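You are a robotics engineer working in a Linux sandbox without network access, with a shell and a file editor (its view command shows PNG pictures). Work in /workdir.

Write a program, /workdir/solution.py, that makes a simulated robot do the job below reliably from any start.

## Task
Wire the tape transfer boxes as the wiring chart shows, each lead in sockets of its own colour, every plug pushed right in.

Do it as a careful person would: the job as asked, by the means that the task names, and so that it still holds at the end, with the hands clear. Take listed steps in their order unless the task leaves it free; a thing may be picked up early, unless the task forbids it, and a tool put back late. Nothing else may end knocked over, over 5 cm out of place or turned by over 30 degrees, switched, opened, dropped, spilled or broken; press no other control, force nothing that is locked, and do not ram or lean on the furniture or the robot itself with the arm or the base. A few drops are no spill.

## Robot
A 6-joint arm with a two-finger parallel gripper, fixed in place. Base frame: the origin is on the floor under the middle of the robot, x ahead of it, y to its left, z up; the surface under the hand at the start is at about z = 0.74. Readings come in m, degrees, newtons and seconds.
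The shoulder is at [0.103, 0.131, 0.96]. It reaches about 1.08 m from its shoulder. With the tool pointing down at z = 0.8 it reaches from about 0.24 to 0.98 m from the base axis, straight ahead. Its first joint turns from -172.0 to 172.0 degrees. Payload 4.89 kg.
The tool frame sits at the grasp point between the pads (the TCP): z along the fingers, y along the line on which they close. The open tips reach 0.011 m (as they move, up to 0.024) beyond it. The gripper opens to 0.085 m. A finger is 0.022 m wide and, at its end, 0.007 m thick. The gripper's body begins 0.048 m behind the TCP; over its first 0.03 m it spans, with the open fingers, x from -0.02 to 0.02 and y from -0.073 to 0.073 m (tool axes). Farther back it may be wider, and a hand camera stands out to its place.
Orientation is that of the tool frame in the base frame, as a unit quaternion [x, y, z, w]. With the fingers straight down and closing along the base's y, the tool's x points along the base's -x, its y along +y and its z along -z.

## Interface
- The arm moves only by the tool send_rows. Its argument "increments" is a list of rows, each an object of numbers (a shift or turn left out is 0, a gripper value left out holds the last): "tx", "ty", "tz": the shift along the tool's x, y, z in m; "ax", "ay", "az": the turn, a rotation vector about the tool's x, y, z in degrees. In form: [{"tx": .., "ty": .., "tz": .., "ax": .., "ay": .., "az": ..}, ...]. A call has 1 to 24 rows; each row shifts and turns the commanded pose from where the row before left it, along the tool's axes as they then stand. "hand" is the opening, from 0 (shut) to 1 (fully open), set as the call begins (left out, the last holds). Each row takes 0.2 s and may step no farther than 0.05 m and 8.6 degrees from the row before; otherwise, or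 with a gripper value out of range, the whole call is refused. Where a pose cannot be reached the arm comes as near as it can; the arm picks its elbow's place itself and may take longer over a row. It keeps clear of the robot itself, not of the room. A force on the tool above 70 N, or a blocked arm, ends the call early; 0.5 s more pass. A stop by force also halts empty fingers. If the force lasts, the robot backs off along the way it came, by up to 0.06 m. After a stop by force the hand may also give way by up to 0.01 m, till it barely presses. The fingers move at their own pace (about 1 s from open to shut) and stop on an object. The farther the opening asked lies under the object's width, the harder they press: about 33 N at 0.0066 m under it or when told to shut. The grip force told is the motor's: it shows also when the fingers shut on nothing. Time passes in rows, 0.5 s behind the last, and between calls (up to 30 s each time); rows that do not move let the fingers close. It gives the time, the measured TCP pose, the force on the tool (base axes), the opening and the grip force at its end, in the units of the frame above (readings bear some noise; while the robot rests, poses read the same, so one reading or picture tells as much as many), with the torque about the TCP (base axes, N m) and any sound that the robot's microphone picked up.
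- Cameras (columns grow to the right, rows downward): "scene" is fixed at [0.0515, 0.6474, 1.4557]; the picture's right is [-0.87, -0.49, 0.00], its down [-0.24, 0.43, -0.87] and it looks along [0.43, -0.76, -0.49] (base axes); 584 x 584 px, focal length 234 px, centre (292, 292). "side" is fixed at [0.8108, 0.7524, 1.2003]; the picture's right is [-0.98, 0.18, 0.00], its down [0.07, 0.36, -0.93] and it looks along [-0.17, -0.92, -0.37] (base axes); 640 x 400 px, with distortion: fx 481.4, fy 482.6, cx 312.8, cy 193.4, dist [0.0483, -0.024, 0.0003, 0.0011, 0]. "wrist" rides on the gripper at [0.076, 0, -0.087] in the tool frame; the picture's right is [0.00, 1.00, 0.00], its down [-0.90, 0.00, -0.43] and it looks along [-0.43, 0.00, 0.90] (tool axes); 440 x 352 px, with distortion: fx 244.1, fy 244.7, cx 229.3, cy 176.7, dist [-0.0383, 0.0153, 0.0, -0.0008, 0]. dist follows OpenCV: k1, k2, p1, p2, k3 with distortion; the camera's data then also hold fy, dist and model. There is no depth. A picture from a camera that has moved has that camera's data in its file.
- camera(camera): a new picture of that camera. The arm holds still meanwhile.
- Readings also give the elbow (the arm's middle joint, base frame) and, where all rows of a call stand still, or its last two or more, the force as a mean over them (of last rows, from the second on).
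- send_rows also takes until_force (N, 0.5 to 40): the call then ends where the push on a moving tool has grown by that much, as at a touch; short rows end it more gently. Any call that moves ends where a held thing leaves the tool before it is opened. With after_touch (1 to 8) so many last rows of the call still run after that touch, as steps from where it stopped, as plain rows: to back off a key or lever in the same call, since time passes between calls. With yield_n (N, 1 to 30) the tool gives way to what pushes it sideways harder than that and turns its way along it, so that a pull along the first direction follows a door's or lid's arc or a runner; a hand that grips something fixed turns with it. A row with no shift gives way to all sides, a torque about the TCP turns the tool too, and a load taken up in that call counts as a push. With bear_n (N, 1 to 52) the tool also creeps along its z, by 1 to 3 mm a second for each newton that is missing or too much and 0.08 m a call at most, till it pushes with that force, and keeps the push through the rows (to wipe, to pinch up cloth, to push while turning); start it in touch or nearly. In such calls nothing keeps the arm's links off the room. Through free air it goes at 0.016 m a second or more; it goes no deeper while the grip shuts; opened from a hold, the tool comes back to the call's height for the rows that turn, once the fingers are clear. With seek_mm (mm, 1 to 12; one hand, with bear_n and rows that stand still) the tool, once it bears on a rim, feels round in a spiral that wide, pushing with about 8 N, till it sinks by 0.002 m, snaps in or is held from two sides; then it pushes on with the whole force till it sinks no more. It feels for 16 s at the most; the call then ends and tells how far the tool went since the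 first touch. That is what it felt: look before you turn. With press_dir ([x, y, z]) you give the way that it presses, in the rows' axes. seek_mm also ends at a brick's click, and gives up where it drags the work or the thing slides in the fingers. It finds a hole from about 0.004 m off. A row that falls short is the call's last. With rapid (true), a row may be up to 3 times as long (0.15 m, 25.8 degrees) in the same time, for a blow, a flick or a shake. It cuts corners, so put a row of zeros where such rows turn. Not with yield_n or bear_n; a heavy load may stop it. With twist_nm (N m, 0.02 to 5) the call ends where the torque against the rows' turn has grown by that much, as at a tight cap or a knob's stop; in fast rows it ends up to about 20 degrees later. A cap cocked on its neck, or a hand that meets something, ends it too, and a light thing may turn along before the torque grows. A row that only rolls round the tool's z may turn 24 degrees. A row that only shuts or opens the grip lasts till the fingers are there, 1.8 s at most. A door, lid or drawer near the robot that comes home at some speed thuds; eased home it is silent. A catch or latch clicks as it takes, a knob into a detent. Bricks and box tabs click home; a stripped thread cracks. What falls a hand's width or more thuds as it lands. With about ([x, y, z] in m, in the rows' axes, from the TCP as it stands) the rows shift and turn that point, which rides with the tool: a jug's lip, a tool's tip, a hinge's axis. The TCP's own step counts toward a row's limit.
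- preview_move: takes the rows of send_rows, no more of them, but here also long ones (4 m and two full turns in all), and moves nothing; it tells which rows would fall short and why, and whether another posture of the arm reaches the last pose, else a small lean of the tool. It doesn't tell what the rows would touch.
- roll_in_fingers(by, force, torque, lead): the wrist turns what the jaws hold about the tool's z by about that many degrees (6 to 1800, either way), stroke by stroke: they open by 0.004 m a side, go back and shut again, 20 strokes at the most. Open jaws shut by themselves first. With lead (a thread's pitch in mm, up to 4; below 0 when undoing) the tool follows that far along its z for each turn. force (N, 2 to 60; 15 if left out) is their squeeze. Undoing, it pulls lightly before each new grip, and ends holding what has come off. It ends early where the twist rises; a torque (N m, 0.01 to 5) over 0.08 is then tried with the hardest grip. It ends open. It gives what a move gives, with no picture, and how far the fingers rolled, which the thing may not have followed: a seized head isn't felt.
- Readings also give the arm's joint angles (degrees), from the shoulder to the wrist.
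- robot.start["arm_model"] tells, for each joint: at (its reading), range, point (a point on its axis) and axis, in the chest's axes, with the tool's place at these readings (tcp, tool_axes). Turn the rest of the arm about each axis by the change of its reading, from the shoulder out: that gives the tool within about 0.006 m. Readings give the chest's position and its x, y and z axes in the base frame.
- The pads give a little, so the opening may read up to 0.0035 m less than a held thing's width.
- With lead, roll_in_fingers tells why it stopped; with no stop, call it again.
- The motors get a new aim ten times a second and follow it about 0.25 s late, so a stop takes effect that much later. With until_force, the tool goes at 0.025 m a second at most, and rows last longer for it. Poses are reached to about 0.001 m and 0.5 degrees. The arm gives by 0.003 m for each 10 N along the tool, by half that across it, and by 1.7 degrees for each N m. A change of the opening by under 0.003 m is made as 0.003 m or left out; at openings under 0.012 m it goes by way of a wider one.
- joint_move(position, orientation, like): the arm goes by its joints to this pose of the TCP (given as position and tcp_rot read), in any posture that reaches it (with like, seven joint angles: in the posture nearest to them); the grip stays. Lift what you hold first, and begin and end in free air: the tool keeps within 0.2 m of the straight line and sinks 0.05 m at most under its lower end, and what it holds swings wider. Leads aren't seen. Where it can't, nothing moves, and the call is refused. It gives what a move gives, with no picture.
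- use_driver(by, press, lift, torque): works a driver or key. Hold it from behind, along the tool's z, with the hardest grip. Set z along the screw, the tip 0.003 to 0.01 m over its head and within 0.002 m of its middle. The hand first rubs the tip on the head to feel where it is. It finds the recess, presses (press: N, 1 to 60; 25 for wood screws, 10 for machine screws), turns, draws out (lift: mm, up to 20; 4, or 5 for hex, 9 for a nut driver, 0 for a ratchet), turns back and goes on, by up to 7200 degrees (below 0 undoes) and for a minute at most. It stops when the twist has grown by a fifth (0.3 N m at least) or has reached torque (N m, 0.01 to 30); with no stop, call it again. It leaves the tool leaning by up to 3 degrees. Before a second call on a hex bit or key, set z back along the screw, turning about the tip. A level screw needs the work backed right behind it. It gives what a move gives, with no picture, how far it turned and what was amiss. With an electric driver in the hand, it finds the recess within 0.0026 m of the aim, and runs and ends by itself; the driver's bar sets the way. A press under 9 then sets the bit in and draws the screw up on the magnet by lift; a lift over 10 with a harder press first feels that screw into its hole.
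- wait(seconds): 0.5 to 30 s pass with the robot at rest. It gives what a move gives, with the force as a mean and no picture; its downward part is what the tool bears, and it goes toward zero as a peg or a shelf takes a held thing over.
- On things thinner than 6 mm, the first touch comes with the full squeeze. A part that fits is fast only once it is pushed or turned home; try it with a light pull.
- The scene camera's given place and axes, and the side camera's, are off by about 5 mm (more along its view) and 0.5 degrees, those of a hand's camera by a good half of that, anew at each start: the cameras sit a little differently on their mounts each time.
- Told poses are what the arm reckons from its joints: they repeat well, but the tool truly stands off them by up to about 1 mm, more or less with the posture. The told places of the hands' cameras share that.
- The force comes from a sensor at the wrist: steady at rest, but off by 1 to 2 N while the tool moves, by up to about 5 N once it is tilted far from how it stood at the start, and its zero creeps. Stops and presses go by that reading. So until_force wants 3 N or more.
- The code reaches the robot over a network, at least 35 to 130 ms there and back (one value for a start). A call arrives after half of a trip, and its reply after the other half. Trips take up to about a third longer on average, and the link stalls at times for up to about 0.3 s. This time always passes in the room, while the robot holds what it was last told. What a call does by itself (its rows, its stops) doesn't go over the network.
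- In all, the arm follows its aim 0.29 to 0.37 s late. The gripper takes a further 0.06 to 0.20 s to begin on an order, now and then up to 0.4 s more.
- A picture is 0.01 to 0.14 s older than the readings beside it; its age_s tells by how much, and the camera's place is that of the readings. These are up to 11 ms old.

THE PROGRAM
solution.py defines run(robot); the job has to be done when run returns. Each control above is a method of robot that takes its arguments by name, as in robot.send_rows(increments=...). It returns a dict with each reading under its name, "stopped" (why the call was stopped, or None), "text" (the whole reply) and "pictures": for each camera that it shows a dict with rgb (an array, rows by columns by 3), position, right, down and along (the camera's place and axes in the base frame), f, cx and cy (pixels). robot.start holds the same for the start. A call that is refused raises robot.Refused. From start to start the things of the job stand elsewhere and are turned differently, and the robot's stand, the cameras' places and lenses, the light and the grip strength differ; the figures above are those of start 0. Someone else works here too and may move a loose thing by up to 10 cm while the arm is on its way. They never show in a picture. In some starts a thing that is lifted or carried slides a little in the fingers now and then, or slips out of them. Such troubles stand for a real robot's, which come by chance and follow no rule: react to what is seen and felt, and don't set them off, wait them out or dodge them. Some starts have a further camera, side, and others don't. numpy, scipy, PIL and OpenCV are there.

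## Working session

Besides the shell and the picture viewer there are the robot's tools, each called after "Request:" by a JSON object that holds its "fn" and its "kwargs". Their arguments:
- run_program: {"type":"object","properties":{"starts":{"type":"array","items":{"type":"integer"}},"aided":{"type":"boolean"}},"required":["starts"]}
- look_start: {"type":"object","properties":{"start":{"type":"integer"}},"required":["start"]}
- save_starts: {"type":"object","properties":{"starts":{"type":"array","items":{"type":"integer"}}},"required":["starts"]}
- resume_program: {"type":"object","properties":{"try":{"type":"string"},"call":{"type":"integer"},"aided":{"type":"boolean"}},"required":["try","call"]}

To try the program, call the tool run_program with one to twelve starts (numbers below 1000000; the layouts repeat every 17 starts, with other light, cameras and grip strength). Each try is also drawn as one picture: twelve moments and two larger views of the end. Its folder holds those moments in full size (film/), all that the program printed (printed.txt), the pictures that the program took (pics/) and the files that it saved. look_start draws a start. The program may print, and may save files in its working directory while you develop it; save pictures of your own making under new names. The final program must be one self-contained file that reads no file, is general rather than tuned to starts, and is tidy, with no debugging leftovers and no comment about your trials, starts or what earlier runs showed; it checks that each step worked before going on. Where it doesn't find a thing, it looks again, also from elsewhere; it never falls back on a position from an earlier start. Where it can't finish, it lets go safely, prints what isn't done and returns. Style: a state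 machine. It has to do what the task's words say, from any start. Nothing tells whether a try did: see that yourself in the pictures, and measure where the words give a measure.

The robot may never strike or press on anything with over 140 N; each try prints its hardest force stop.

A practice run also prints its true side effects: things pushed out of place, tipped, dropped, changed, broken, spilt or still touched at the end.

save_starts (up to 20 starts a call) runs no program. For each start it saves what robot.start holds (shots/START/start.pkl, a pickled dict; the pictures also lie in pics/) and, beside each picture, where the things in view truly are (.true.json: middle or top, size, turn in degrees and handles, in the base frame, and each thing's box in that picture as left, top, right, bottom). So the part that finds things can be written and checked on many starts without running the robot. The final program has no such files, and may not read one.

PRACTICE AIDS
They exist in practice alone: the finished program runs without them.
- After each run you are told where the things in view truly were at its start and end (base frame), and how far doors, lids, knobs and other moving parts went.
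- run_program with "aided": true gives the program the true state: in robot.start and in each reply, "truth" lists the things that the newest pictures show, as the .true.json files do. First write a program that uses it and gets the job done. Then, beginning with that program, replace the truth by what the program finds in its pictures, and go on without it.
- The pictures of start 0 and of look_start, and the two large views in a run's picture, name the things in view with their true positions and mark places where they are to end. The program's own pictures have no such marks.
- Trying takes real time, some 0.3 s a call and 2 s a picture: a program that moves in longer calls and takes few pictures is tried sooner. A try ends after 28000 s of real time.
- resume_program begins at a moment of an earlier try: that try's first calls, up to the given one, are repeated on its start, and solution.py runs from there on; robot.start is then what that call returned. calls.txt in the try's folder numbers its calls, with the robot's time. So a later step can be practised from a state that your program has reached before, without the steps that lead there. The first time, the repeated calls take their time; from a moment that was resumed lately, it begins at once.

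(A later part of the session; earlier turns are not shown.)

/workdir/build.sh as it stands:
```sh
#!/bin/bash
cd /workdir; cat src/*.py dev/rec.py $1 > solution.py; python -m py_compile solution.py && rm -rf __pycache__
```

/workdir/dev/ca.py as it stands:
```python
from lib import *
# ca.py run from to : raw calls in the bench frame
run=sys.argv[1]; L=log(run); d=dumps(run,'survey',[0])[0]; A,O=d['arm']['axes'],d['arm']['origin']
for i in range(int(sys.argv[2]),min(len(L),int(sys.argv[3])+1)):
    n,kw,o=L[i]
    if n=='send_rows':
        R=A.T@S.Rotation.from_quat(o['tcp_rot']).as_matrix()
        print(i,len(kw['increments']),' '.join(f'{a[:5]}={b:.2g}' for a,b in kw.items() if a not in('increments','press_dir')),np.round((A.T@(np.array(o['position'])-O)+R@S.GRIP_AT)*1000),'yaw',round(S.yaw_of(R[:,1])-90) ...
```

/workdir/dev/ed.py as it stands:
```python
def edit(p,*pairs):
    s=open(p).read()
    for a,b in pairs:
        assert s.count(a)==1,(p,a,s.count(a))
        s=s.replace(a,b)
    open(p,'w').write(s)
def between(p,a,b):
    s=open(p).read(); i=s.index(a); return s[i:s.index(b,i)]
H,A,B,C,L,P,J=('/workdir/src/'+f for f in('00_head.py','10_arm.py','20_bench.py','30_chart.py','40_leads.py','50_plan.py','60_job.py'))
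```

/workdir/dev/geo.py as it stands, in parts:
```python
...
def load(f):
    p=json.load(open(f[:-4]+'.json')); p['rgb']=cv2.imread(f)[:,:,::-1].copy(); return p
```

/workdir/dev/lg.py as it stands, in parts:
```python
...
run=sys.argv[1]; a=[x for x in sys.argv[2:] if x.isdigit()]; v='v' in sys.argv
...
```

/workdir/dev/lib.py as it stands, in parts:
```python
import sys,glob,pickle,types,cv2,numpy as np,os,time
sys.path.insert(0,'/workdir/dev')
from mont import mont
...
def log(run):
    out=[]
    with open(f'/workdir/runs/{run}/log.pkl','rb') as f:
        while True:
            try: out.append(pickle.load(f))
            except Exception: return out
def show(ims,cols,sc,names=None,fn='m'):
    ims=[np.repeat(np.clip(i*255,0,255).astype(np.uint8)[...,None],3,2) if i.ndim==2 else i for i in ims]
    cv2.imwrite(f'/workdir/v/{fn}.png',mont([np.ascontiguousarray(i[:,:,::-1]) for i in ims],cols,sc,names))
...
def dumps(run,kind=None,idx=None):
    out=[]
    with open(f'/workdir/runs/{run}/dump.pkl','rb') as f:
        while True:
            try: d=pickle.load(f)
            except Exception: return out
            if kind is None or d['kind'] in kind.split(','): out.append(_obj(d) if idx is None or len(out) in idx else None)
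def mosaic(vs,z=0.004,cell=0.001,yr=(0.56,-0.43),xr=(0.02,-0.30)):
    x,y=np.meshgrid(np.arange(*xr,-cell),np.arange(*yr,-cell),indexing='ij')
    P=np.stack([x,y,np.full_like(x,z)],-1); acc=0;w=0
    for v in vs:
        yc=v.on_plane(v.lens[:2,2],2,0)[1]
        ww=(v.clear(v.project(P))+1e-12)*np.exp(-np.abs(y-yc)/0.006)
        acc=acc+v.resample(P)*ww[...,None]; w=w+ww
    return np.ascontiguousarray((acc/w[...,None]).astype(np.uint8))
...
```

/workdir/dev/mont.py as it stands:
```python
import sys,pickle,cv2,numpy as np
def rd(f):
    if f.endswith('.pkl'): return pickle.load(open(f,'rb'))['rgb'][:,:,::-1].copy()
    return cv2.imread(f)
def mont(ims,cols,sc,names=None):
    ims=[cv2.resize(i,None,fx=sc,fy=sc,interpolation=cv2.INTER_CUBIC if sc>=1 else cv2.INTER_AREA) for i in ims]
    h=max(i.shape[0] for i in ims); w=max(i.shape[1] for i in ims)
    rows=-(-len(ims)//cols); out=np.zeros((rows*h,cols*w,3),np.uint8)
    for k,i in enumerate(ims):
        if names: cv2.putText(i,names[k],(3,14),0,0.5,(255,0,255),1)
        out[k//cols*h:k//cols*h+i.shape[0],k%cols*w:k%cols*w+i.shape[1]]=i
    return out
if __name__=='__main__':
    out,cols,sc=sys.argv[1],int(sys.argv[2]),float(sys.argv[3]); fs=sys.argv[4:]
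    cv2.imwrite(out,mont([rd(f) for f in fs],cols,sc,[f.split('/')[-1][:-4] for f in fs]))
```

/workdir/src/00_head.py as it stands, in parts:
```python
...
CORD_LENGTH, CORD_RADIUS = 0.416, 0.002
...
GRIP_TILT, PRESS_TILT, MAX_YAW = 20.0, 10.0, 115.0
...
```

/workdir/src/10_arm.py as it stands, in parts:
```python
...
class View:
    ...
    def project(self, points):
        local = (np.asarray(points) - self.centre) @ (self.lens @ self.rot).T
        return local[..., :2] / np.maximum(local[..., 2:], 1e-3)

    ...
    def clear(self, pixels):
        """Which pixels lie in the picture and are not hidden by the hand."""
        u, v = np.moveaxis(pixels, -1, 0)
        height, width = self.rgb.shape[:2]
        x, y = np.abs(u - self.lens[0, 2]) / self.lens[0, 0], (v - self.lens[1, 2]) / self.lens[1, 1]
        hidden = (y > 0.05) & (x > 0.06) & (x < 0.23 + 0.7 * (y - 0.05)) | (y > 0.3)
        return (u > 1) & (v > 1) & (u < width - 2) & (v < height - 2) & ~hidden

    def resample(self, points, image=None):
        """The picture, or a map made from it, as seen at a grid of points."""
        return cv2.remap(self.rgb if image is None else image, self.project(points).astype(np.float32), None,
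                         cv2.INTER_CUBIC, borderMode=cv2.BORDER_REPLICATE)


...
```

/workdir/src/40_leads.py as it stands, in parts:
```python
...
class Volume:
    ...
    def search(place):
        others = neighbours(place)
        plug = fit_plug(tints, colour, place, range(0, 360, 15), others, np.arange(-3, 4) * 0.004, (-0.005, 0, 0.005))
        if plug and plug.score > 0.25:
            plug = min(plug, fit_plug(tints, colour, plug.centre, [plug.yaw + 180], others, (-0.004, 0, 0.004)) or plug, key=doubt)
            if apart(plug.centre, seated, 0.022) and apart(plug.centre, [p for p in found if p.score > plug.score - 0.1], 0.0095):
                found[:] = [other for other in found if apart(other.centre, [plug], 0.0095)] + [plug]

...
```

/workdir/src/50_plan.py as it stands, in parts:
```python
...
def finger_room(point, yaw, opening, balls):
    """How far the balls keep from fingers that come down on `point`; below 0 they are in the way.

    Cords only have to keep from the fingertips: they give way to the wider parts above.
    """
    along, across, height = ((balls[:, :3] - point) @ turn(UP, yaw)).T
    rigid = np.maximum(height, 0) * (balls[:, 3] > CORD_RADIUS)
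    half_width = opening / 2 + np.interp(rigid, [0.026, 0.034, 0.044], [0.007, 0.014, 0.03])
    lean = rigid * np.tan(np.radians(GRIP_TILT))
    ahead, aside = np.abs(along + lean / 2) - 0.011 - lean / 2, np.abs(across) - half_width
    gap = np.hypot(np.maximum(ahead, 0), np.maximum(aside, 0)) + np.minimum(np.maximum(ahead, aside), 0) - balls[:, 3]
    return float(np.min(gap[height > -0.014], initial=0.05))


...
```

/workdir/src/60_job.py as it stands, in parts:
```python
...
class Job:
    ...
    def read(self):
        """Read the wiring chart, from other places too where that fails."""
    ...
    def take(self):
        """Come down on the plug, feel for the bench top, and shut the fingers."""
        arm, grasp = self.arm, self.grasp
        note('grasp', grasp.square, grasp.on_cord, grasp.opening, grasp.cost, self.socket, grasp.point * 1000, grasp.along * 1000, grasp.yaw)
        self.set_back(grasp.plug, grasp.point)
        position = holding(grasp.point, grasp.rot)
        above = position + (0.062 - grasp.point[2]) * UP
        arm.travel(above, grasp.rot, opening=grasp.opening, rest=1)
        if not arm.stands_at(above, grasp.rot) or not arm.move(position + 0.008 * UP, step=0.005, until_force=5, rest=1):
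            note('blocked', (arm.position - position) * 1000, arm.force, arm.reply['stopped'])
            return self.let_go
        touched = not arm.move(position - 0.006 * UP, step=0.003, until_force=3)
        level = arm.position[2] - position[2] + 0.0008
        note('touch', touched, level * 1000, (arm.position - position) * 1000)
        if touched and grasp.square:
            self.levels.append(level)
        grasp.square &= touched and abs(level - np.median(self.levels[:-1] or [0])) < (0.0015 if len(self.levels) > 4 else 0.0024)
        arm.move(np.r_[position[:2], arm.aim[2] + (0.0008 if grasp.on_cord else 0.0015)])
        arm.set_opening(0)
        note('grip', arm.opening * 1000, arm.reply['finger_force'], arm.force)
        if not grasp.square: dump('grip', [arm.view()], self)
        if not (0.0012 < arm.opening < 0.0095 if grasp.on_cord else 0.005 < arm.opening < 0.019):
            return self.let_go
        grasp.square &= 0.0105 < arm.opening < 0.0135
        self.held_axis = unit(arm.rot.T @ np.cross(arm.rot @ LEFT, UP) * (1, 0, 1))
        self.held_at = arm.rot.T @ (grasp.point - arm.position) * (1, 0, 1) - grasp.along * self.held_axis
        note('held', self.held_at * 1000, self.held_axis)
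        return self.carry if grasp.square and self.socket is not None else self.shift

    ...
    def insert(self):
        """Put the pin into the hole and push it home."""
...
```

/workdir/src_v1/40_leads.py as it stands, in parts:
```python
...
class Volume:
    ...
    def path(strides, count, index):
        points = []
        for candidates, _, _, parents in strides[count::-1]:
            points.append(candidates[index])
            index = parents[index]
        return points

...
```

View /workdir/v/m.png

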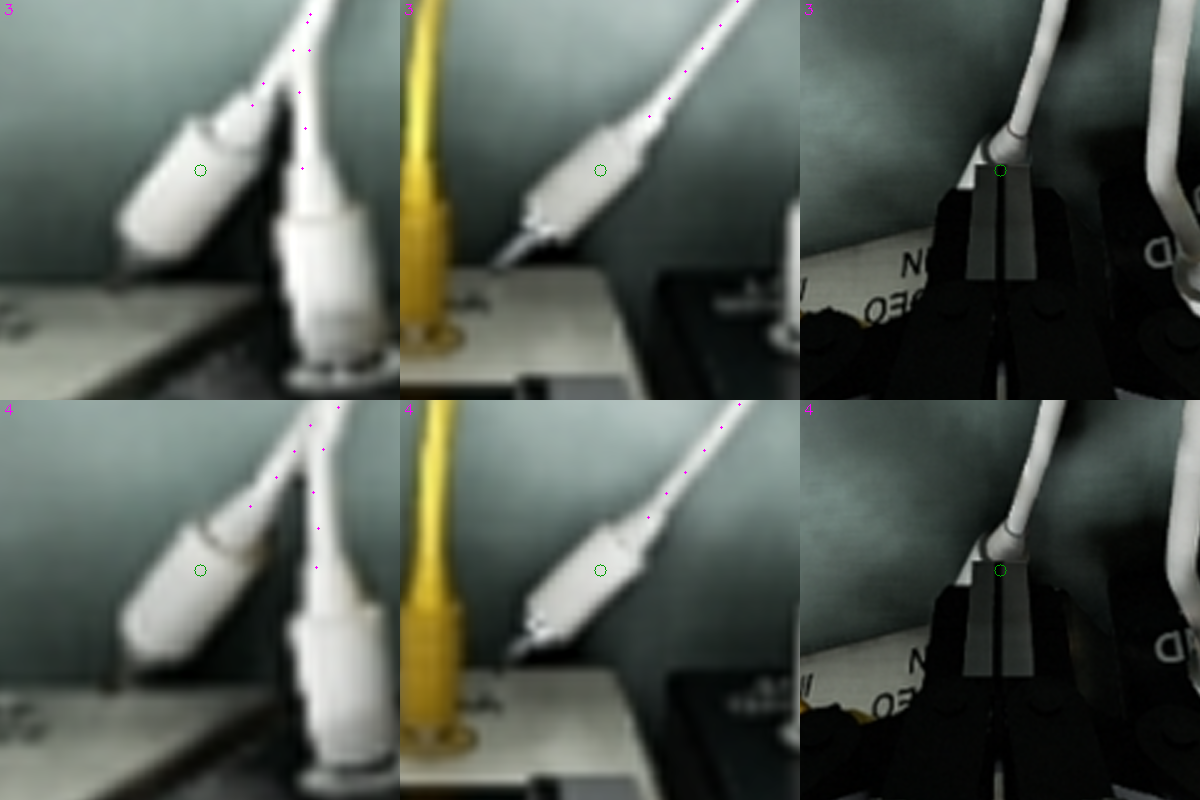

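```bash
cd /workdir && python - <<'E'
import sys; sys.path.insert(0,'dev')
from ed import *
edit(P,(between(P,"    rigid = np.maximum(height, 0)","    ahead, aside ="),
'''    rigid, tilt = balls[:, 3] > CORD_RADIUS, np.radians(GRIP_TILT)
    up_finger = height * np.cos(tilt) - np.minimum(along, 0) * np.sin(tilt) + 0.6 * balls[:, 3]
    half_width = opening / 2 + np.interp(up_finger * rigid, [0.027, 0.0355, 0.0495], [0.007, 0.014, 0.032])
    lean = np.maximum(height, 0) * np.tan(tilt) * rigid
'''))
E
echo "Job.MAX_ROUNDS=45" >> dev/rec.py; ./build.sh; rm -rf runs/00[2-7]* runs/015*
```

```text
(no output)
```

Request:
{"fn": "run_program", "kwargs": {"starts": [40,43,44,45,47,48,49,50]}}

```text
start 40: the program ran to its end; ended at 1244 s after 692 calls; force stops 0; side effects: none; picture: runs/017_start40/film.png
truly, at the start (base frame, m): yellow lead middle [0.879, 0.198, 0.742]; yellow plug middle [0.989, 0.134, 0.746], turned -131.0 degrees; yellow plug middle [0.958, 0.098, 0.746], turned -131.0 degrees; white lead middle [0.752, 0.158, 0.746]; white plug middle [0.816, 0.061, 0.746], turned 41.0 degrees; white plug middle [0.773, 0.031, 0.747], turned 5.0 degrees; red lead middle [0.783, 0.078, 0.742]; red plug middle [0.905, 0.046, 0.746], turned -119.0 degrees; red plug middle [0.886, 0.001, 0.746], turned -112.0 degrees; yellow lead middle [0.639, 0.008, 0.742]; yellow plug middle [0.756, -0.042, 0.746], turned -124.0 degrees; yellow plug middle [0.729, -0.082, 0.746], turned -124.0 degrees; white lead middle [0.564, -0.158, 0.742]; white plug middle [0.648, -0.254, 0.746], turned -150.0 degrees; white plug middle [0.606, -0.278, 0.746], turned -150.0 degrees; red lead middle [0.575, -0.039, 0.742]
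truly, at the end (base frame, m): yellow lead middle [0.88, 0.122, 0.759]; yellow plug middle [1.024, 0.099, 0.78], turned -135.0 degrees; yellow plug middle [0.902, -0.023, 0.78], turned -135.0 degrees; white lead middle [0.846, 0.048, 0.77]; white plug middle [0.993, 0.068, 0.78], turned 45.0 degrees; white plug middle [0.827, -0.097, 0.78], turned 45.0 degrees; red lead middle [0.802, 0.032, 0.758]; red plug middle [0.962, 0.037, 0.78], turned -135.0 degrees; red plug middle [0.796, -0.129, 0.78], turned -135.0 degrees; yellow lead middle [0.705, -0.069, 0.762]; yellow plug middle [0.871, -0.054, 0.78], turned -135.0 degrees; yellow plug middle [0.691, -0.234, 0.78], turned -135.0 degrees; white lead middle [0.619, -0.139, 0.761]; white plug middle [0.765, -0.16, 0.78], turned -135.0 degrees; white plug middle [0.66, -0.265, 0.78], turned -135.0 degrees; red lead middle [0.602, -0.154, 0.76]
Done: all leads are plugged in as the chart shows.

start 43: the program ran to its end; ended at 1148 s after 629 calls; force stops 1, the hardest at 70 N; side effects: none; picture: runs/017_start43/film.png
truly, at the start (base frame, m): yellow lead middle [0.874, 0.303, 0.742]; yellow plug middle [0.986, 0.242, 0.746], turned -129.0 degrees; yellow plug middle [0.956, 0.205, 0.746], turned -129.0 degrees; white lead middle [0.78, 0.167, 0.742]; white plug middle [0.845, 0.058, 0.746], turned -159.0 degrees; white plug middle [0.799, 0.041, 0.746], turned -161.0 degrees; red lead middle [0.795, 0.254, 0.743]; red plug middle [0.9, 0.172, 0.746], turned -134.0 degrees; red plug middle [0.857, 0.15, 0.746], turned -136.0 degrees; yellow lead middle [0.707, 0.078, 0.742]; yellow plug middle [0.777, -0.029, 0.746], turned -157.0 degrees; yellow plug middle [0.733, -0.047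, 0.746], turned -157.0 degrees; white lead middle [0.52, -0.176, 0.742]; white plug middle [0.643, -0.209, 0.746], turned -113.0 degrees; white plug middle [0.621, -0.252, 0.746], turned -118.0 degrees; red lead middle [0.576, -0.023, 0.742]
truly, at the end (base frame, m): yellow lead middle [0.914, 0.156, 0.761]; yellow plug middle [1.059, 0.134, 0.78], turned -135.0 degrees; yellow plug middle [0.938, 0.013, 0.78], turned -135.0 degrees; white lead middle [0.866, 0.092, 0.759]; white plug middle [1.028, 0.103, 0.78], turned -134.0 degrees; white plug middle [0.863, -0.062, 0.78], turned -135.0 degrees; red lead middle [0.844, 0.074, 0.761]; red plug middle [0.997, 0.072, 0.78], turned -135.0 degrees; red plug middle [0.832, -0.093, 0.78], turned -136.0 degrees; yellow lead middle [0.741, -0.035, 0.759]; yellow plug middle [0.906, -0.019, 0.78], turned -135.0 degrees; yellow plug middle [0.726, -0.199, 0.78], turned -135.0 degrees; white lead middle [0.65, -0.158, 0.768]; white plug middle [0.8, -0.125, 0.78], turned -134.0 degrees; white plug middle [0.695, -0.23, 0.78], turned -135.0 degrees; red lead middle [0.628, -0.214, 0.772]
Done: all leads are plugged in as the chart shows.

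start 44: the program ran to its end; ended at 1250 s after 696 calls; force stops 0; side effects: none; picture: runs/017_start44/film.png
truly, at the start (base frame, m): yellow lead middle [0.74, 0.098, 0.744]; yellow plug middle [0.861, 0.059, 0.746], turned -120.0 degrees; yellow plug middle [0.837, 0.013, 0.747], turned -119.0 degrees; white lead middle [0.59, -0.017, 0.742]; white plug middle [0.703, -0.077, 0.746], turned -129.0 degrees; white plug middle [0.672, -0.114, 0.746], turned -129.0 degrees; red lead middle [0.826, 0.042, 0.742]; red plug middle [0.899, -0.063, 0.746], turned -156.0 degrees; red plug middle [0.855, -0.082, 0.746], turned -156.0 degrees; yellow lead middle [0.445, -0.134, 0.743]; yellow plug middle [0.557, -0.194, 0.746], turned -130.0 degrees; yellow plug middle [0.526, -0.232, 0.746], turned -129.0 degrees; white lead middle [0.479, -0.311, 0.742]; white plug middle [0.585, -0.38, 0.746], turned -132.0 degrees; white plug middle [0.553, -0.416, 0.746], turned -133.0 degrees; red lead middle [0.52, -0.174, 0.742]
truly, at the end (base frame, m): yellow lead middle [0.797, -0.035, 0.761]; yellow plug middle [0.953, -0.043, 0.78], turned -135.0 degrees; yellow plug middle [0.832, -0.164, 0.78], turned -135.0 degrees; white lead middle [0.763, -0.08, 0.76]; white plug middle [0.922, -0.073, 0.78], turned -135.0 degrees; white plug middle [0.757, -0.239, 0.78], turned -135.0 degrees; red lead middle [0.742, -0.101, 0.764]; red plug middle [0.891, -0.105, 0.78], turned -135.0 degrees; red plug middle [0.726, -0.27, 0.78], turned -136.0 degrees; yellow lead middle [0.637, -0.209, 0.763]; yellow plug middle [0.8, -0.195, 0.78], turned -135.0 degrees; yellow plug middle [0.62, -0.375, 0.78], turned -135.0 degrees; white lead middle [0.548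, -0.281, 0.759]; white plug middle [0.694, -0.301, 0.78], turned -135.0 degrees; white plug middle [0.589, -0.407, 0.78], turned -135.0 degrees; red lead middle [0.532, -0.295, 0.76]
Done: all leads are plugged in as the chart shows.

start 45: the program ran to its end; ended at 1197 s after 669 calls; force stops 0; side effects: none; picture: runs/017_start45/film.png
truly, at the start (base frame, m): yellow lead middle [0.825, 0.115, 0.741]; yellow plug middle [0.951, 0.097, 0.746], turned -109.0 degrees; yellow plug middle [0.935, 0.052, 0.746], turned -109.0 degrees; white lead middle [0.787, -0.099, 0.742]; white plug middle [0.896, -0.165, 0.746], turned -132.0 degrees; white plug middle [0.863, -0.201, 0.746], turned -132.0 degrees; red lead middle [0.825, -0.025, 0.742]; red plug middle [0.944, -0.073, 0.746], turned -123.0 degrees; red plug middle [0.918, -0.113, 0.746], turned -123.0 degrees; yellow lead middle [0.714, -0.16, 0.744]; yellow plug middle [0.828, -0.218, 0.746], turned -122.0 degrees; yellow plug middle [0.798, -0.253, 0.746], turned -129.0 degrees; white lead middle [0.632, -0.286, 0.742]; white plug middle [0.685, -0.402, 0.746], turned -166.0 degrees; white plug middle [0.638, -0.413, 0.746], turned -166.0 degrees; red lead middle [0.658, -0.154, 0.742]
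truly, at the end (base frame, m): yellow lead middle [0.95, -0.021, 0.761]; yellow plug middle [1.095, -0.043, 0.78], turned -135.0 degrees; yellow plug middle [0.973, -0.164, 0.78], turned -135.0 degrees; white lead middle [0.898, -0.085, 0.761]; white plug middle [1.063, -0.074, 0.78], turned -134.0 degrees; white plug middle [0.898, -0.239, 0.78], turned -135.0 degrees; red lead middle [0.879, -0.106, 0.76]; red plug middle [1.032, -0.105, 0.78], turned -135.0 degrees; red plug middle [0.867, -0.27, 0.78], turned -135.0 degrees; yellow lead middle [0.778, -0.209, 0.762]; yellow plug middle [0.942, -0.195, 0.78], turned -135.0 degrees; yellow plug middle [0.762, -0.375, 0.78], turned -135.0 degrees; white lead middle [0.689, -0.281, 0.761]; white plug middle [0.836, -0.301, 0.78], turned -135.0 degrees; white plug middle [0.73, -0.407, 0.78], turned -135.0 degrees; red lead middle [0.673, -0.296, 0.759]
Done: all leads are plugged in as the chart shows.

start 47: the program ran to its end; ended at 1231 s after 670 calls; force stops 0; side effects: none; picture: runs/017_start47/film.png
truly, at the start (base frame, m): yellow lead middle [0.792, 0.097, 0.74]; yellow plug middle [0.893, 0.019, 0.746], turned -139.0 degrees; yellow plug middle [0.857, -0.013, 0.746], turned -139.0 degrees; white lead middle [0.672, -0.118, 0.742]; white plug middle [0.785, -0.177, 0.746], turned -129.0 degrees; white plug middle [0.755, -0.215, 0.746], turned -129.0 degrees; red lead middle [0.794, -0.12, 0.742]; red plug middle [0.897, -0.196, 0.746], turned -137.0 degrees; red plug middle [0.862, -0.229, 0.746], turned -137.0 degrees; yellow lead middle [0.656, -0.204, 0.742]; yellow plug middle [0.759, -0.279, 0.746], turned -137.0 degrees; yellow plug middle [0.724, -0.312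, 0.746], turned -137.0 degrees; white lead middle [0.505, -0.397, 0.742]; white plug middle [0.612, -0.465, 0.746], turned -133.0 degrees; white plug middle [0.58, -0.5, 0.746], turned -134.0 degrees; red lead middle [0.59, -0.286, 0.742]
truly, at the end (base frame, m): yellow lead middle [0.878, -0.092, 0.761]; yellow plug middle [1.024, -0.113, 0.78], turned -135.0 degrees; yellow plug middle [0.902, -0.235, 0.78], turned -135.0 degrees; white lead middle [0.827, -0.156, 0.761]; white plug middle [0.993, -0.145, 0.78], turned -135.0 degrees; white plug middle [0.827, -0.31, 0.78], turned -135.0 degrees; red lead middle [0.808, -0.177, 0.761]; red plug middle [0.962, -0.176, 0.78], turned -135.0 degrees; red plug middle [0.796, -0.341, 0.78], turned -135.0 degrees; yellow lead middle [0.706, -0.281, 0.763]; yellow plug middle [0.871, -0.266, 0.78], turned -135.0 degrees; yellow plug middle [0.691, -0.446, 0.78], turned -135.0 degrees; white lead middle [0.622, -0.346, 0.761]; white plug middle [0.765, -0.372, 0.78], turned -135.0 degrees; white plug middle [0.66, -0.477, 0.78], turned -135.0 degrees; red lead middle [0.606, -0.365, 0.759]
Done: all leads are plugged in as the chart shows.

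start 48: the program ran to its end; ended at 1189 s after 658 calls; force stops 0; side effects: none; picture: runs/017_start48/film.png
truly, at the start (base frame, m): yellow lead middle [0.825, 0.038, 0.744]; yellow plug middle [0.936, -0.024, 0.746], turned -128.0 degrees; yellow plug middle [0.905, -0.059, 0.746], turned -138.0 degrees; white lead middle [0.712, -0.205, 0.742]; white plug middle [0.84, -0.201, 0.746], turned -99.0 degrees; white plug middle [0.832, -0.249, 0.746], turned -99.0 degrees; red lead middle [0.777, -0.008, 0.744]; red plug middle [0.869, -0.09, 0.746], turned -144.0 degrees; red plug middle [0.836, -0.126, 0.746], turned -141.0 degrees; yellow lead middle [0.55, -0.192, 0.742]; yellow plug middle [0.642, -0.28, 0.746], turned -144.0 degrees; yellow plug middle [0.603, -0.308, 0.746], turned -144.0 degrees; white lead middle [0.525, -0.352, 0.742]; white plug middle [0.626, -0.429, 0.746], turned -138.0 degrees; white plug middle [0.59, -0.461, 0.746], turned -138.0 degrees; red lead middle [0.626, -0.264, 0.742]
truly, at the end (base frame, m): yellow lead middle [0.881, -0.09, 0.76]; yellow plug middle [1.024, -0.113, 0.78], turned -135.0 degrees; yellow plug middle [0.902, -0.235, 0.78], turned -135.0 degrees; white lead middle [0.827, -0.156, 0.762]; white plug middle [0.993, -0.145, 0.78], turned -134.0 degrees; white plug middle [0.827, -0.31, 0.78], turned -135.0 degrees; red lead middle [0.809, -0.176, 0.76]; red plug middle [0.962, -0.176, 0.78], turned -135.0 degrees; red plug middle [0.796, -0.341, 0.78], turned -135.0 degrees; yellow lead middle [0.708, -0.28, 0.764]; yellow plug middle [0.871, -0.266, 0.78], turned -135.0 degrees; yellow plug middle [0.691, -0.446, 0.78], turned -135.0 degrees; white lead middle [0.619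, -0.351, 0.759]; white plug middle [0.765, -0.372, 0.78], turned -135.0 degrees; white plug middle [0.66, -0.477, 0.78], turned -135.0 degrees; red lead middle [0.604, -0.365, 0.76]
Done: all leads are plugged in as the chart shows.

start 49: the program ran to its end; ended at 1233 s after 660 calls; force stops 1, the hardest at 70 N; side effects: none; picture: runs/017_start49/film.png
truly, at the start (base frame, m): yellow lead middle [0.801, 0.145, 0.742]; yellow plug middle [0.898, 0.062, 0.746], turned -142.0 degrees; yellow plug middle [0.86, 0.032, 0.746], turned -142.0 degrees; white lead middle [0.578, -0.012, 0.742]; white plug middle [0.677, -0.091, 0.746], turned -140.0 degrees; white plug middle [0.641, -0.123, 0.746], turned -140.0 degrees; red lead middle [0.718, 0.083, 0.742]; red plug middle [0.823, 0.011, 0.746], turned -135.0 degrees; red plug middle [0.789, -0.022, 0.746], turned -135.0 degrees; yellow lead middle [0.614, -0.152, 0.743]; yellow plug middle [0.735, -0.188, 0.746], turned -117.0 degrees; yellow plug middle [0.716, -0.231, 0.746], turned -124.0 degrees; white lead middle [0.486, -0.247, 0.742]; white plug middle [0.576, -0.338, 0.746], turned -146.0 degrees; white plug middle [0.536, -0.364, 0.746], turned -146.0 degrees; red lead middle [0.581, -0.181, 0.745]
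truly, at the end (base frame, m): yellow lead middle [0.844, 0.016, 0.76]; yellow plug middle [0.988, -0.007, 0.78], turned -135.0 degrees; yellow plug middle [0.867, -0.129, 0.78], turned -135.0 degrees; white lead middle [0.791, -0.05, 0.763]; white plug middle [0.957, -0.038, 0.78], turned -134.0 degrees; white plug middle [0.792, -0.204, 0.78], turned -135.0 degrees; red lead middle [0.771, -0.072, 0.761]; red plug middle [0.926, -0.069, 0.78], turned -135.0 degrees; red plug middle [0.761, -0.235, 0.78], turned -136.0 degrees; yellow lead middle [0.67, -0.199, 0.769]; yellow plug middle [0.836, -0.16, 0.78], turned -134.0 degrees; yellow plug middle [0.655, -0.34, 0.78], turned -135.0 degrees; white lead middle [0.6, -0.227, 0.779]; white plug middle [0.73, -0.266, 0.78], turned -135.0 degrees; white plug middle [0.624, -0.371, 0.78], turned -134.0 degrees; red lead middle [0.612, -0.258, 0.772]
Done: all leads are plugged in as the chart shows.

start 50: the program ran to its end; ended at 1373 s after 739 calls; force stops 1, the hardest at 70 N; side effects: none; picture: runs/017_start50/film.png
truly, at the start (base frame, m): yellow lead middle [0.795, 0.206, 0.742]; yellow plug middle [0.858, 0.095, 0.746], turned -161.0 degrees; yellow plug middle [0.813, 0.079, 0.746], turned -161.0 degrees; white lead middle [0.592, -0.008, 0.742]; white plug middle [0.684, -0.1, 0.746], turned -142.0 degrees; white plug middle [0.643, -0.123, 0.746], turned -146.0 degrees; red lead middle [0.819, 0.022, 0.742]; red plug middle [0.939, -0.027, 0.746], turned -128.0 degrees; red plug middle [0.909, -0.065, 0.746], turned -128.0 degrees; yellow lead middle [0.649, -0.107, 0.745]; yellow plug middle [0.761, -0.163, 0.746], turned -125.0 degrees; yellow plug middle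 [0.733, -0.202, 0.746], turned -125.0 degrees; white lead middle [0.492, -0.274, 0.742]; white plug middle [0.6, -0.341, 0.746], turned -133.0 degrees; white plug middle [0.568, -0.376, 0.746], turned -133.0 degrees; red lead middle [0.566, -0.132, 0.742]
truly, at the end (base frame, m): yellow lead middle [0.839, 0.008, 0.758]; yellow plug middle [0.988, -0.007, 0.78], turned -134.0 degrees; yellow plug middle [0.867, -0.129, 0.78], turned -135.0 degrees; white lead middle [0.789, -0.076, 0.767]; white plug middle [0.957, -0.038, 0.78], turned -134.0 degrees; white plug middle [0.792, -0.204, 0.78], turned -135.0 degrees; red lead middle [0.792, -0.068, 0.763]; red plug middle [0.926, -0.069, 0.78], turned -135.0 degrees; red plug middle [0.761, -0.234, 0.78], turned -136.0 degrees; yellow lead middle [0.709, -0.161, 0.763]; yellow plug middle [0.836, -0.159, 0.78], turned -136.0 degrees; yellow plug middle [0.656, -0.34, 0.78], turned -136.0 degrees; white lead middle [0.584, -0.244, 0.76]; white plug middle [0.73, -0.266, 0.78], turned -135.0 degrees; white plug middle [0.624, -0.371, 0.78], turned -135.0 degrees; red lead middle [0.568, -0.259, 0.76]
Done: all leads are plugged in as the chart shows.
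```

```bash
cd /workdir; cat > dev/sm.py <<'E'
import sys,glob,subprocess,re
sys.path.insert(0,'/workdir/dev')
from lib import log,np
# sm.py NNN : only the rounds of a batch in which something was out of the ordinary
for r in sorted(glob.glob(f'/workdir/runs/{sys.argv[1]}*')):
    r=r.split('/')[-1]; L=subprocess.run(['python','/workdir/dev/lg.py',r],capture_output=True,text=True).stdout.splitlines()
    T='\n'.join(L); calls=log(r)
    odd=[(i,str(o.get('stopped'))[:30]) for i,(n,kw,o) in enumerate(calls) if o.get('stopped') and 'as much as was asked' not in o['stopped']]
    snd=[(i,o['heard']) for i,(n,kw,o) in enumerate(calls) if o.get('heard') and str(o['heard'])!='snap']
    print('==',r,len(L)-2,'rounds, doubt',T.count('DOUBT'),'way',T.count('WAY'),'seek',T.count('seek'),'press',T.count('PRESS'),'grip',round(np.median([o['finger_force'] for n,kw,o in calls if kw.get('hand')==0] or [0])),odd,snd, L[-1].split('done')[-1])
    if len(sys.argv)>2: continue
    for l in L[1:-1]:
        l2=re.sub(r' PRESS\d+ homeT snapT','',l)
        if re.search(r'SNAG|NOTOUCH|BLOCKED|carriedF|PRESS|unplug|g0|CORD|ASKEW',l2) or ' p' not in l and 'WAY' not in l: print('  ',l[:150].replace(' DOUBT',''))
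E
python dev/sm.py 017
```

```text
== 017_start40 25 rounds, doubt 1 way 5 seek 0 press 6 grip 41 [] [(97, 'pop')]  () real 1778
   3:n99 PRESS12 homeT snapF PRESS14 homeT snapF
   4:n123 PRESS14 homeF snapF PRESS14 homeT snapF
   5:n147 PRESS14 homeF snapF PRESS14 homeF snapF
== 017_start43 22 rounds, doubt 1 way 5 seek 0 press 1 grip 40 [(387, 'stopped in row 1: the held thi'), (553, 'stopped in row 1: the force on')] []  () real 1752
   13:n368 1.13 r -45 11 1 q s0.84 ASKEW WAY c1.0 a-16 y51 t-0.8 g0
   15:n418 2.13 w -62 7 0 q s0.84 ASKEW c0.5 a6 y30 t-0.7 g12.5 SPOT -75 -38 y29
   21:n583 0.44 w 0 13 0 q s0.81 sq c0.1 a0 y54 t-0.6 g12.5 e5.43 p16.5 F20 PRESS13 homeT snapF
== 017_start44 24 rounds, doubt 3 way 4 seek 0 press 0 grip 42 [] []  () real 1796
   9:n264 1.86 r 470 2 0 a s0.95 ASKEW c0.6 a0 y24 t-1.0 g12.5 SPOT -60 486 y45
   16:n450 2.88 r 36 11 1 q s0.98 ASKEW WAY c0.8 a-16 y6 t-0.5 g11.3 SPOT -195 171 y32
   20:n559 0.83 y 35 9 0 c CORD c1.1 a-34 y-26 t-0.2 g0
   21:n577 2.17 y 50 9 0 a s0.72 ASKEW c0.8 a-16 y-64 t-1.0 g3.1
   22:n617 1.07 y 42 9 0 c CORD c1.1 a-46 y-75 t-0.3 g1.9 SPOT -177 101 y-74
== 017_start45 25 rounds, doubt 1 way 3 seek 1 press 0 grip 36 [(330, 'stopped in row 10: it sank and')] []  () real 1735
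   6:n186 0.2 y 469 0 0 a s0.06
   7:n200 0.71 y 469 0 0 a s0.37 ASKEW c0.9 a0 y76 NOTOUCH g0
   8:n224 1.08 y 467 0 0 c CORD c1.2 a-52 y79 t-0.2 g2.3 SPOT -200 446 y86
   9:n245 0.25 y 442 0 0 a s0.06
   10:n259 0.77 y 441 0 0 a s0.08 ASKEW c0.9 a0 y81 NOTOUCH g0
   11:n283 1.15 y 441 0 0 c CORD c1.2 a-46 y82 t0.0 g2.9 SPOT -203 401 y82
== 017_start47 24 rounds, doubt 1 way 5 seek 0 press 1 grip 34 [] []  () real 1782
   14:n396 0.74 w -125 10 0 a s0.92 ASKEW c0.9 a0 y-9 t-0.4 g12.5 SPOT -60 -139 y-45
   21:n588 0.7 w -89 13 0 a s0.78 ASKEW c0.7 a-16 y38 t-0.3 g0
   22:n610 1.2 w -88 13 0 c CORD c1.1 a-40 y40 t-0.2 g2.3 SPOT -114 -111 y39
== 017_start48 22 rounds, doubt 3 way 3 seek 1 press 1 grip 45 [(340, 'stopped in row 10: it sank and')] []  () real 1752
   1:n47 1.34 r 298 6 0 a s0.99 ASKEW c0.7 a-16 y-12 t-0.2 g11.5 SPOT -60 338 y-12
   12:n353 3.01 w -35 7 2 q s0.98 ASKEW WAY c0.8 a-11 y-9 t0.1 g12.4 SPOT -165 148 y12
   17:n485 1.8 r 144 8 0 q s0.92 ASKEW c0.7 a-16 y37 t-0.6 g11.5 SPOT -105 129 y43
   20:n579 2.34 y 35 9 0 c CORD c1.1 a-40 y-26 t0.2 g2.5 SPOT -221 71 y-19
== 017_start49 24 rounds, doubt 1 way 6 seek 0 press 0 grip 42 [(569, 'stopped in row 1: the force on')] []  () real 1728
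   20:n550 2.19 w -56 7 0 a s0.84 ASKEW c0.9 a-16 y25 t-1.6 g0
   21:n572 2.45 w -48 7 0 c CORD c1.1 a-34 y-8 t-0.7 g2.4 SPOT -139 -40 y-5
== 017_start50 27 rounds, doubt 1 way 5 seek 0 press 1 grip 38 [(725, 'stopped in row 9: the force on')] []  () real 2096
   3:n112 1.22 w -86 10 1 q s0.97 ASKEW WAY c0.8 a-11 y-35 t-0.9 g12.1 SPOT -165 -61 y-45
   10:n296 1.8 y -248 12 0 c CORD c1.3 a-94 y-2 t-1.0 g1.9 SPOT -238 -269 y31
   17:n474 0.63 r 449 2 0 a s0.95 ASKEW c0.8 a-16 y35 t-1.0 g0
   18:n496 1.03 r 455 2 0 c CORD c1.1 a-46 y55 t-0.6 g2.8 SPOT -50 382 y55
   21:n576 1.34 w 93 5 0 c CORD c1.7 a-142 y-71 t-0.7 g2.5 SPOT -170 231 y-60 SNAG
   23:n628 2.9 y -315 12 0 c CORD c1.3 a-82 y7 t-0.9 g2.8 SPOT -227 -315 y7
   24:n649 2.96 y -313 12 0 c CORD c1.1 a-34 y11 t-1.0 g2.8 SPOT -263 -293 y3
```

```bash
cd /workdir/dev && cat > fin.py <<'E'
from lib import *
# fin.py NNN : the last survey of each run of a batch: whole bench with traced pairings' costs, and the strip of seated plugs
ims=[];names=[]
for r in sorted(glob.glob(f'/workdir/runs/{sys.argv[1]}*'))[slice(*map(int,sys.argv[2:])) if sys.argv[2:] else slice(None)]:
    run=r.split('/')[-1]; n=open(r+'/log.txt').read().count('\nleads '); d=dumps(run,'survey',[n-1])[n-1]
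    im=mosaic(d['views'][:5],0.018,0.001,(0.53,-0.36),(0.0,-0.24)); c=0.0005; row=[]
    for k,s in enumerate(d['job']['sockets']):
        x,y=np.meshgrid(np.arange(-0.008,-0.048,-c),s[1]+np.arange(0.0135,-0.0135,-c)[:54],indexing='ij'); P=np.stack([x,y,np.full_like(x,0.04)],-1)
        v=max(d['views'][:5],key=lambda v:v.clear(v.project(P)).mean()-abs(v.centre[1]-s[1]))
        p=v.resample(P); p[int(0.0195/c),:10]=(0,255,0); p[int(0.0295/c),:10]=(255,0,0); row.append(p)
    row=np.hstack(row); row=np.pad(row,((0,0),(0,im.shape[1]-row.shape[1]),(0,0)))
    ims.append(np.vstack([row,im])); names.append(run[9:]); print(run,[round(l.cost) for l in d['job']['leads']])
show(ims,2,1,names)
E
python fin.py 017
```

```text
017_start40 [8, 15, 13, 9, 15, 13, 8, 10]
017_start43 [7, 20, 12, 11, 16, 68, 18, 19]
017_start44 [8, 19, 11, 8, 19, 11, 10, 26]
017_start45 [7, 12, 14, 10, 14, 15, 11, 19]
017_start47 [7, 11, 12, 8, 13, 12, 11, 16]
017_start48 [11, 12, 18, 13, 22, 17, 12, 12]
017_start49 [8, 13, 12, 27, 14, 61, 7, 13]
017_start50 [9, 19, 12, 13, 18, 13, 8, 21]
```

View /workdir/v/m.png

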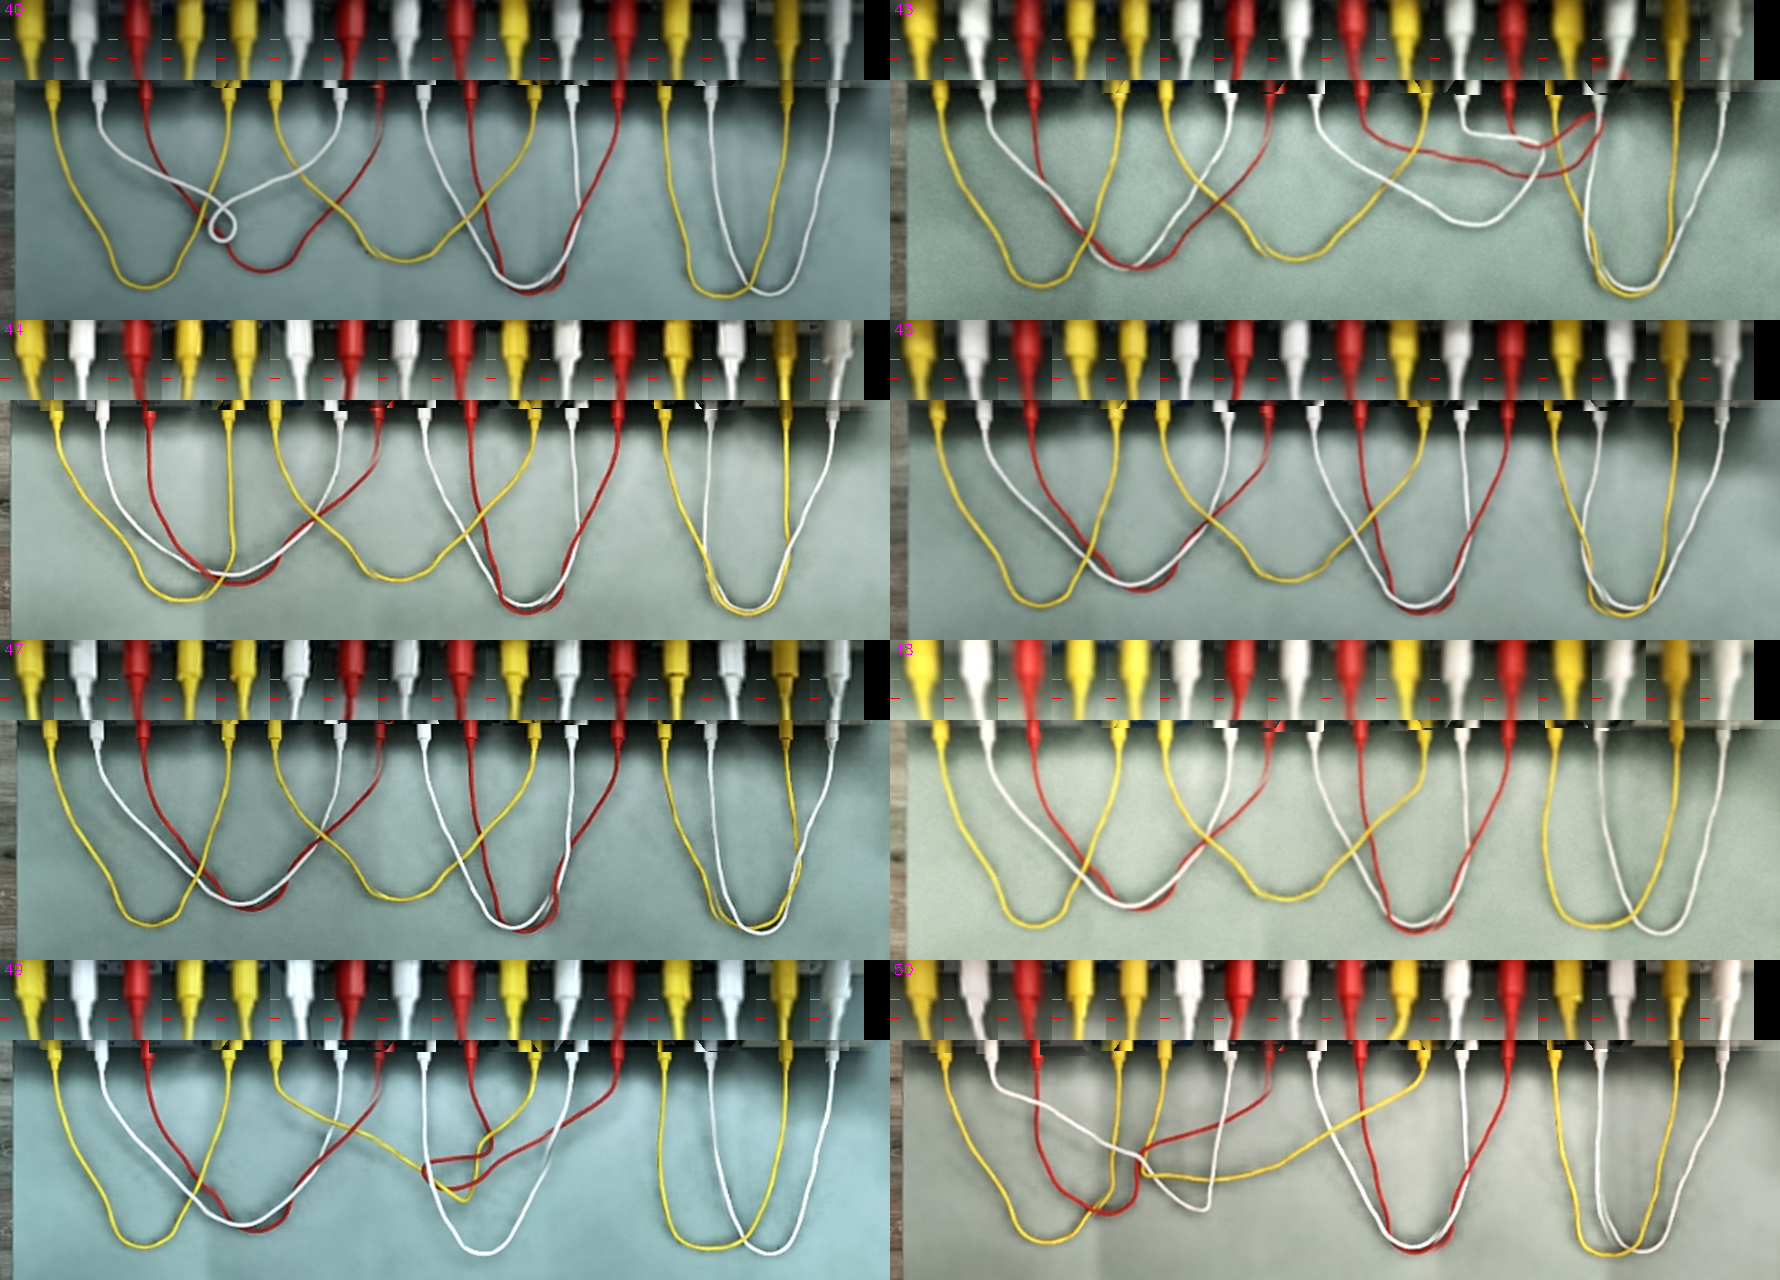

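```bash
cd /workdir/dev; echo 40; python ca.py 017_start40 88 99; echo 43; python ca.py 017_start43 549 555; echo 49; python ca.py 017_start49 565 571; echo 50;  python ca.py 017_start50 720 729; cd ..; python dev/lg.py 017_start40 2 7 | cut -c1-150;  python dev/lg.py 017_start43 19 19; python dev/lg.py 017_start50 26 26
```

```text
40
88 11 until=5 [-149. -289.   14.] yaw -46 [0.8 0.5 0.5] [-0.1  0.1 -0. ] 24.0 None 
89 5 until=3 [-149. -289.    6.] yaw -46 [0.4 0.2 0.9] [-0.  0.  0.] 24.0 stopped in row 5:  
90 1  [-149. -289.    7.] yaw -46 [ 0.5  0.1 -0.1] [-0.  0.  0.] 24.0 None 
91 1 hand=0 [-149. -289.    7.] yaw -46 [0.5 0.1 0. ] [-0.  0. -0.] 12.5 None 
92 24 until=9 [-104. -268.   70.] yaw -15 [0.6 0.1 0. ] [-0.   0.1 -0. ] 12.5 None 
93 23 until=9 [ -35. -256.   41.] yaw 0 [0.5 1.1 0.1] [-0.2  0.1 -0. ] 12.5 None 
95 7 until=9 [ -23. -255.   41.] yaw 0 [-3.7  0.1  0.9] [-0.2  0.  -0.1] 12.5 None 
96 8 until=27 yield=1.5 [ -12. -255.   42.] yaw 0 [-45.6  -2.6   8. ] [ 0.2 -3.5  0.2] 12.0 None snap
97 6  [ -24. -255.   42.] yaw 0 [ 0.2 -0.4  1.3] [-0.   0.1 -0. ] 12.0 None pop
98 1 hand=0.24 [ -23. -256.   41.] yaw 0 [1.2 0.4 0.5] [-0.   0.2 -0. ] 20.0 None 
99 3  [ -33. -256.   90.] yaw 0 [ 0.3  1.  -0.5] [-0.1 -0.  -0. ] 20.0 None 
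43
549 14 until=9 [ -34. -256.   40.] yaw 0 [-1.2  0.1 -0.3] [-0.  -0.2  0. ] 12.1 None 
551 7 until=9 [ -22. -256.   39.] yaw 0 [-4.3  0.1  0.9] [-0.  -0.1  0. ] 12.1 None 
552 8 until=27 yield=1.5 [ -12. -256.   40.] yaw 0 [-14.9   0.2   5.7] [-0.  -0.2  0. ] 12.1 None snap
553 3  [ -11. -256.   41.] yaw 0 [-1.9  0.4  2.7] [-0.  -0.1  0. ] 12.1 stopped in row 1:  
554 1 hand=0.24 [ -11. -256.   40.] yaw 0 [-0.6  0.2  0.5] [-0.  -0.1  0. ] 19.9 None 
555 3  [ -21. -255.   89.] yaw 0 [-0.3  0.1 -0.3] [-0. -0.  0.] 19.9 None 
49
565 5 hand=0.42 [-95. -55.  62.] yaw 25 [-0.3  0.8  0.9] [-0.1 -0.  -0. ] 36.0 None 
566 11 until=5 [-95. -55.  14.] yaw 25 [-0.5  1.3  0.7] [-0.2 -0.  -0. ] 36.0 None 
567 5 until=3 [-95. -55.   4.] yaw 25 [-0.3  1.7  0.9] [-0.2 -0.  -0.1] 36.0 stopped in row 5:  
568 1  [-95. -55.   5.] yaw 25 [-0.7  1.3  0.5] [-0.2 -0.1 -0.1] 36.0 None 
569 1 hand=0 [-95. -55.  10.] yaw 25 [-2.8  1.2  5.6] [-0.1 -0.  -0. ] 0.0 stopped in row 1:  
571 1 hand=0.094 [-96. -55.  10.] yaw 25 [-0.6  1.5  0.7] [-0.2 -0.  -0.1] 8.1 None 
50
720 24 until=9 [-151. -302.   68.] yaw -49 [-0.1 -2.1 -0.9] [ 0.2 -0.   0.1] 12.4 None 
721 24 until=9 [ -47. -257.   63.] yaw 0 [-1.1 -2.2 -0.3] [ 0.3 -0.1  0.1] 12.4 None 
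722 10 until=9 [ -33. -256.   40.] yaw 0 [-1.1 -2.4 -0.6] [ 0.3 -0.2  0.1] 12.4 None 
724 6 until=9 [ -24. -257.   40.] yaw 0 [-5.5 -2.8  0.2] [ 0.3 -0.1  0.1] 12.4 None 
725 9 until=27 yield=1.5 [ -11. -257.   41.] yaw 0 [ 0.6 -2.5  1.6] [ 0.3 -0.3  0.1] 12.1 stopped in row 9:  snap
726 2  [ -11. -257.   41.] yaw 0 [-0.4 -2.3  2.1] [ 0.4 -0.2  0.2] 12.1 None 
727 1 hand=0.24 [ -12. -257.   41.] yaw 0 [-0.6 -2.4 -0.5] [ 0.3 -0.1  0.1] 20.1 None 
728 3  [ -22. -257.   90.] yaw 0 [-0.8 -2.2 -0.5] [ 0.3 -0.1  0.1] 20.1 None 
729 6 hand=0.28 [ -90. -271.  293.] yaw 0 [-0.4  0.1 -0.9] [ 0. -0. -0.] 23.9 None 
2:n72 0.7 y -289 14 0 q s0.96 sq c0.0 a0 y-46 t1.0 g12.5 e5.6 p5. F46
3:n99 PRESS12 homeT snapF PRESS14 homeT snapF
4:n123 PRESS14 homeF snapF PRESS14 homeT snapF
5:n147 PRESS14 homeF snapF PRESS14 homeF snapF
6:n171 1.29 w -176 13 0 q s0.92 sq c0.0 a0 y-11 t0.9 g12.5 e5.52 p14.9 F26
7:n198 0.9 w -227 15 0 q s0.93 sq c0.5 a0 y-7 t0.9 g12.5 e5.75 p16.3 F23
19:n528 0.38 y -303 14 0 q s0.98 sq c0.0 a0 y-32 t-0.8 g12.1 e6.12 p16.9 F15
26:n700 0.27 y -329 14 0 q s0.94 sq c0.1 a0 y-79 t-1.1 g12.4 e4.55 p16.8 F-1
```

```bash
cd /workdir; python - <<'E'
import json,glob
f=sorted(glob.glob('shots/*/pics/*scene*.true.json'))[0]; T=json.load(open(f)); T=T if isinstance(T,list) else T.get('things',T)
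for t in T:
    if not any(w in t['name'] for w in('plug','lead')): print({k:v for k,v in t.items() if k in('name','centre','top','size','yaw','middle')})
E
cd dev; python - <<'E'
from lib import *
ims=[]
for run in ('017_start40','017_start43'):
    for d in dumps(run,'front'):
        if d['job']['socket'] in(14,15): ims.append(d['views'][0].rgb[::-1,::-1])
im=cv2.imread('/workdir/start0/pics/000_side.png')[:,:,::-1]
ims=ims[:2]+[cv2.resize(im[100:276,330:550],(440,352),interpolation=cv2.INTER_CUBIC)]
show(ims,3,1.3)
E
```

```text
(no output)
```

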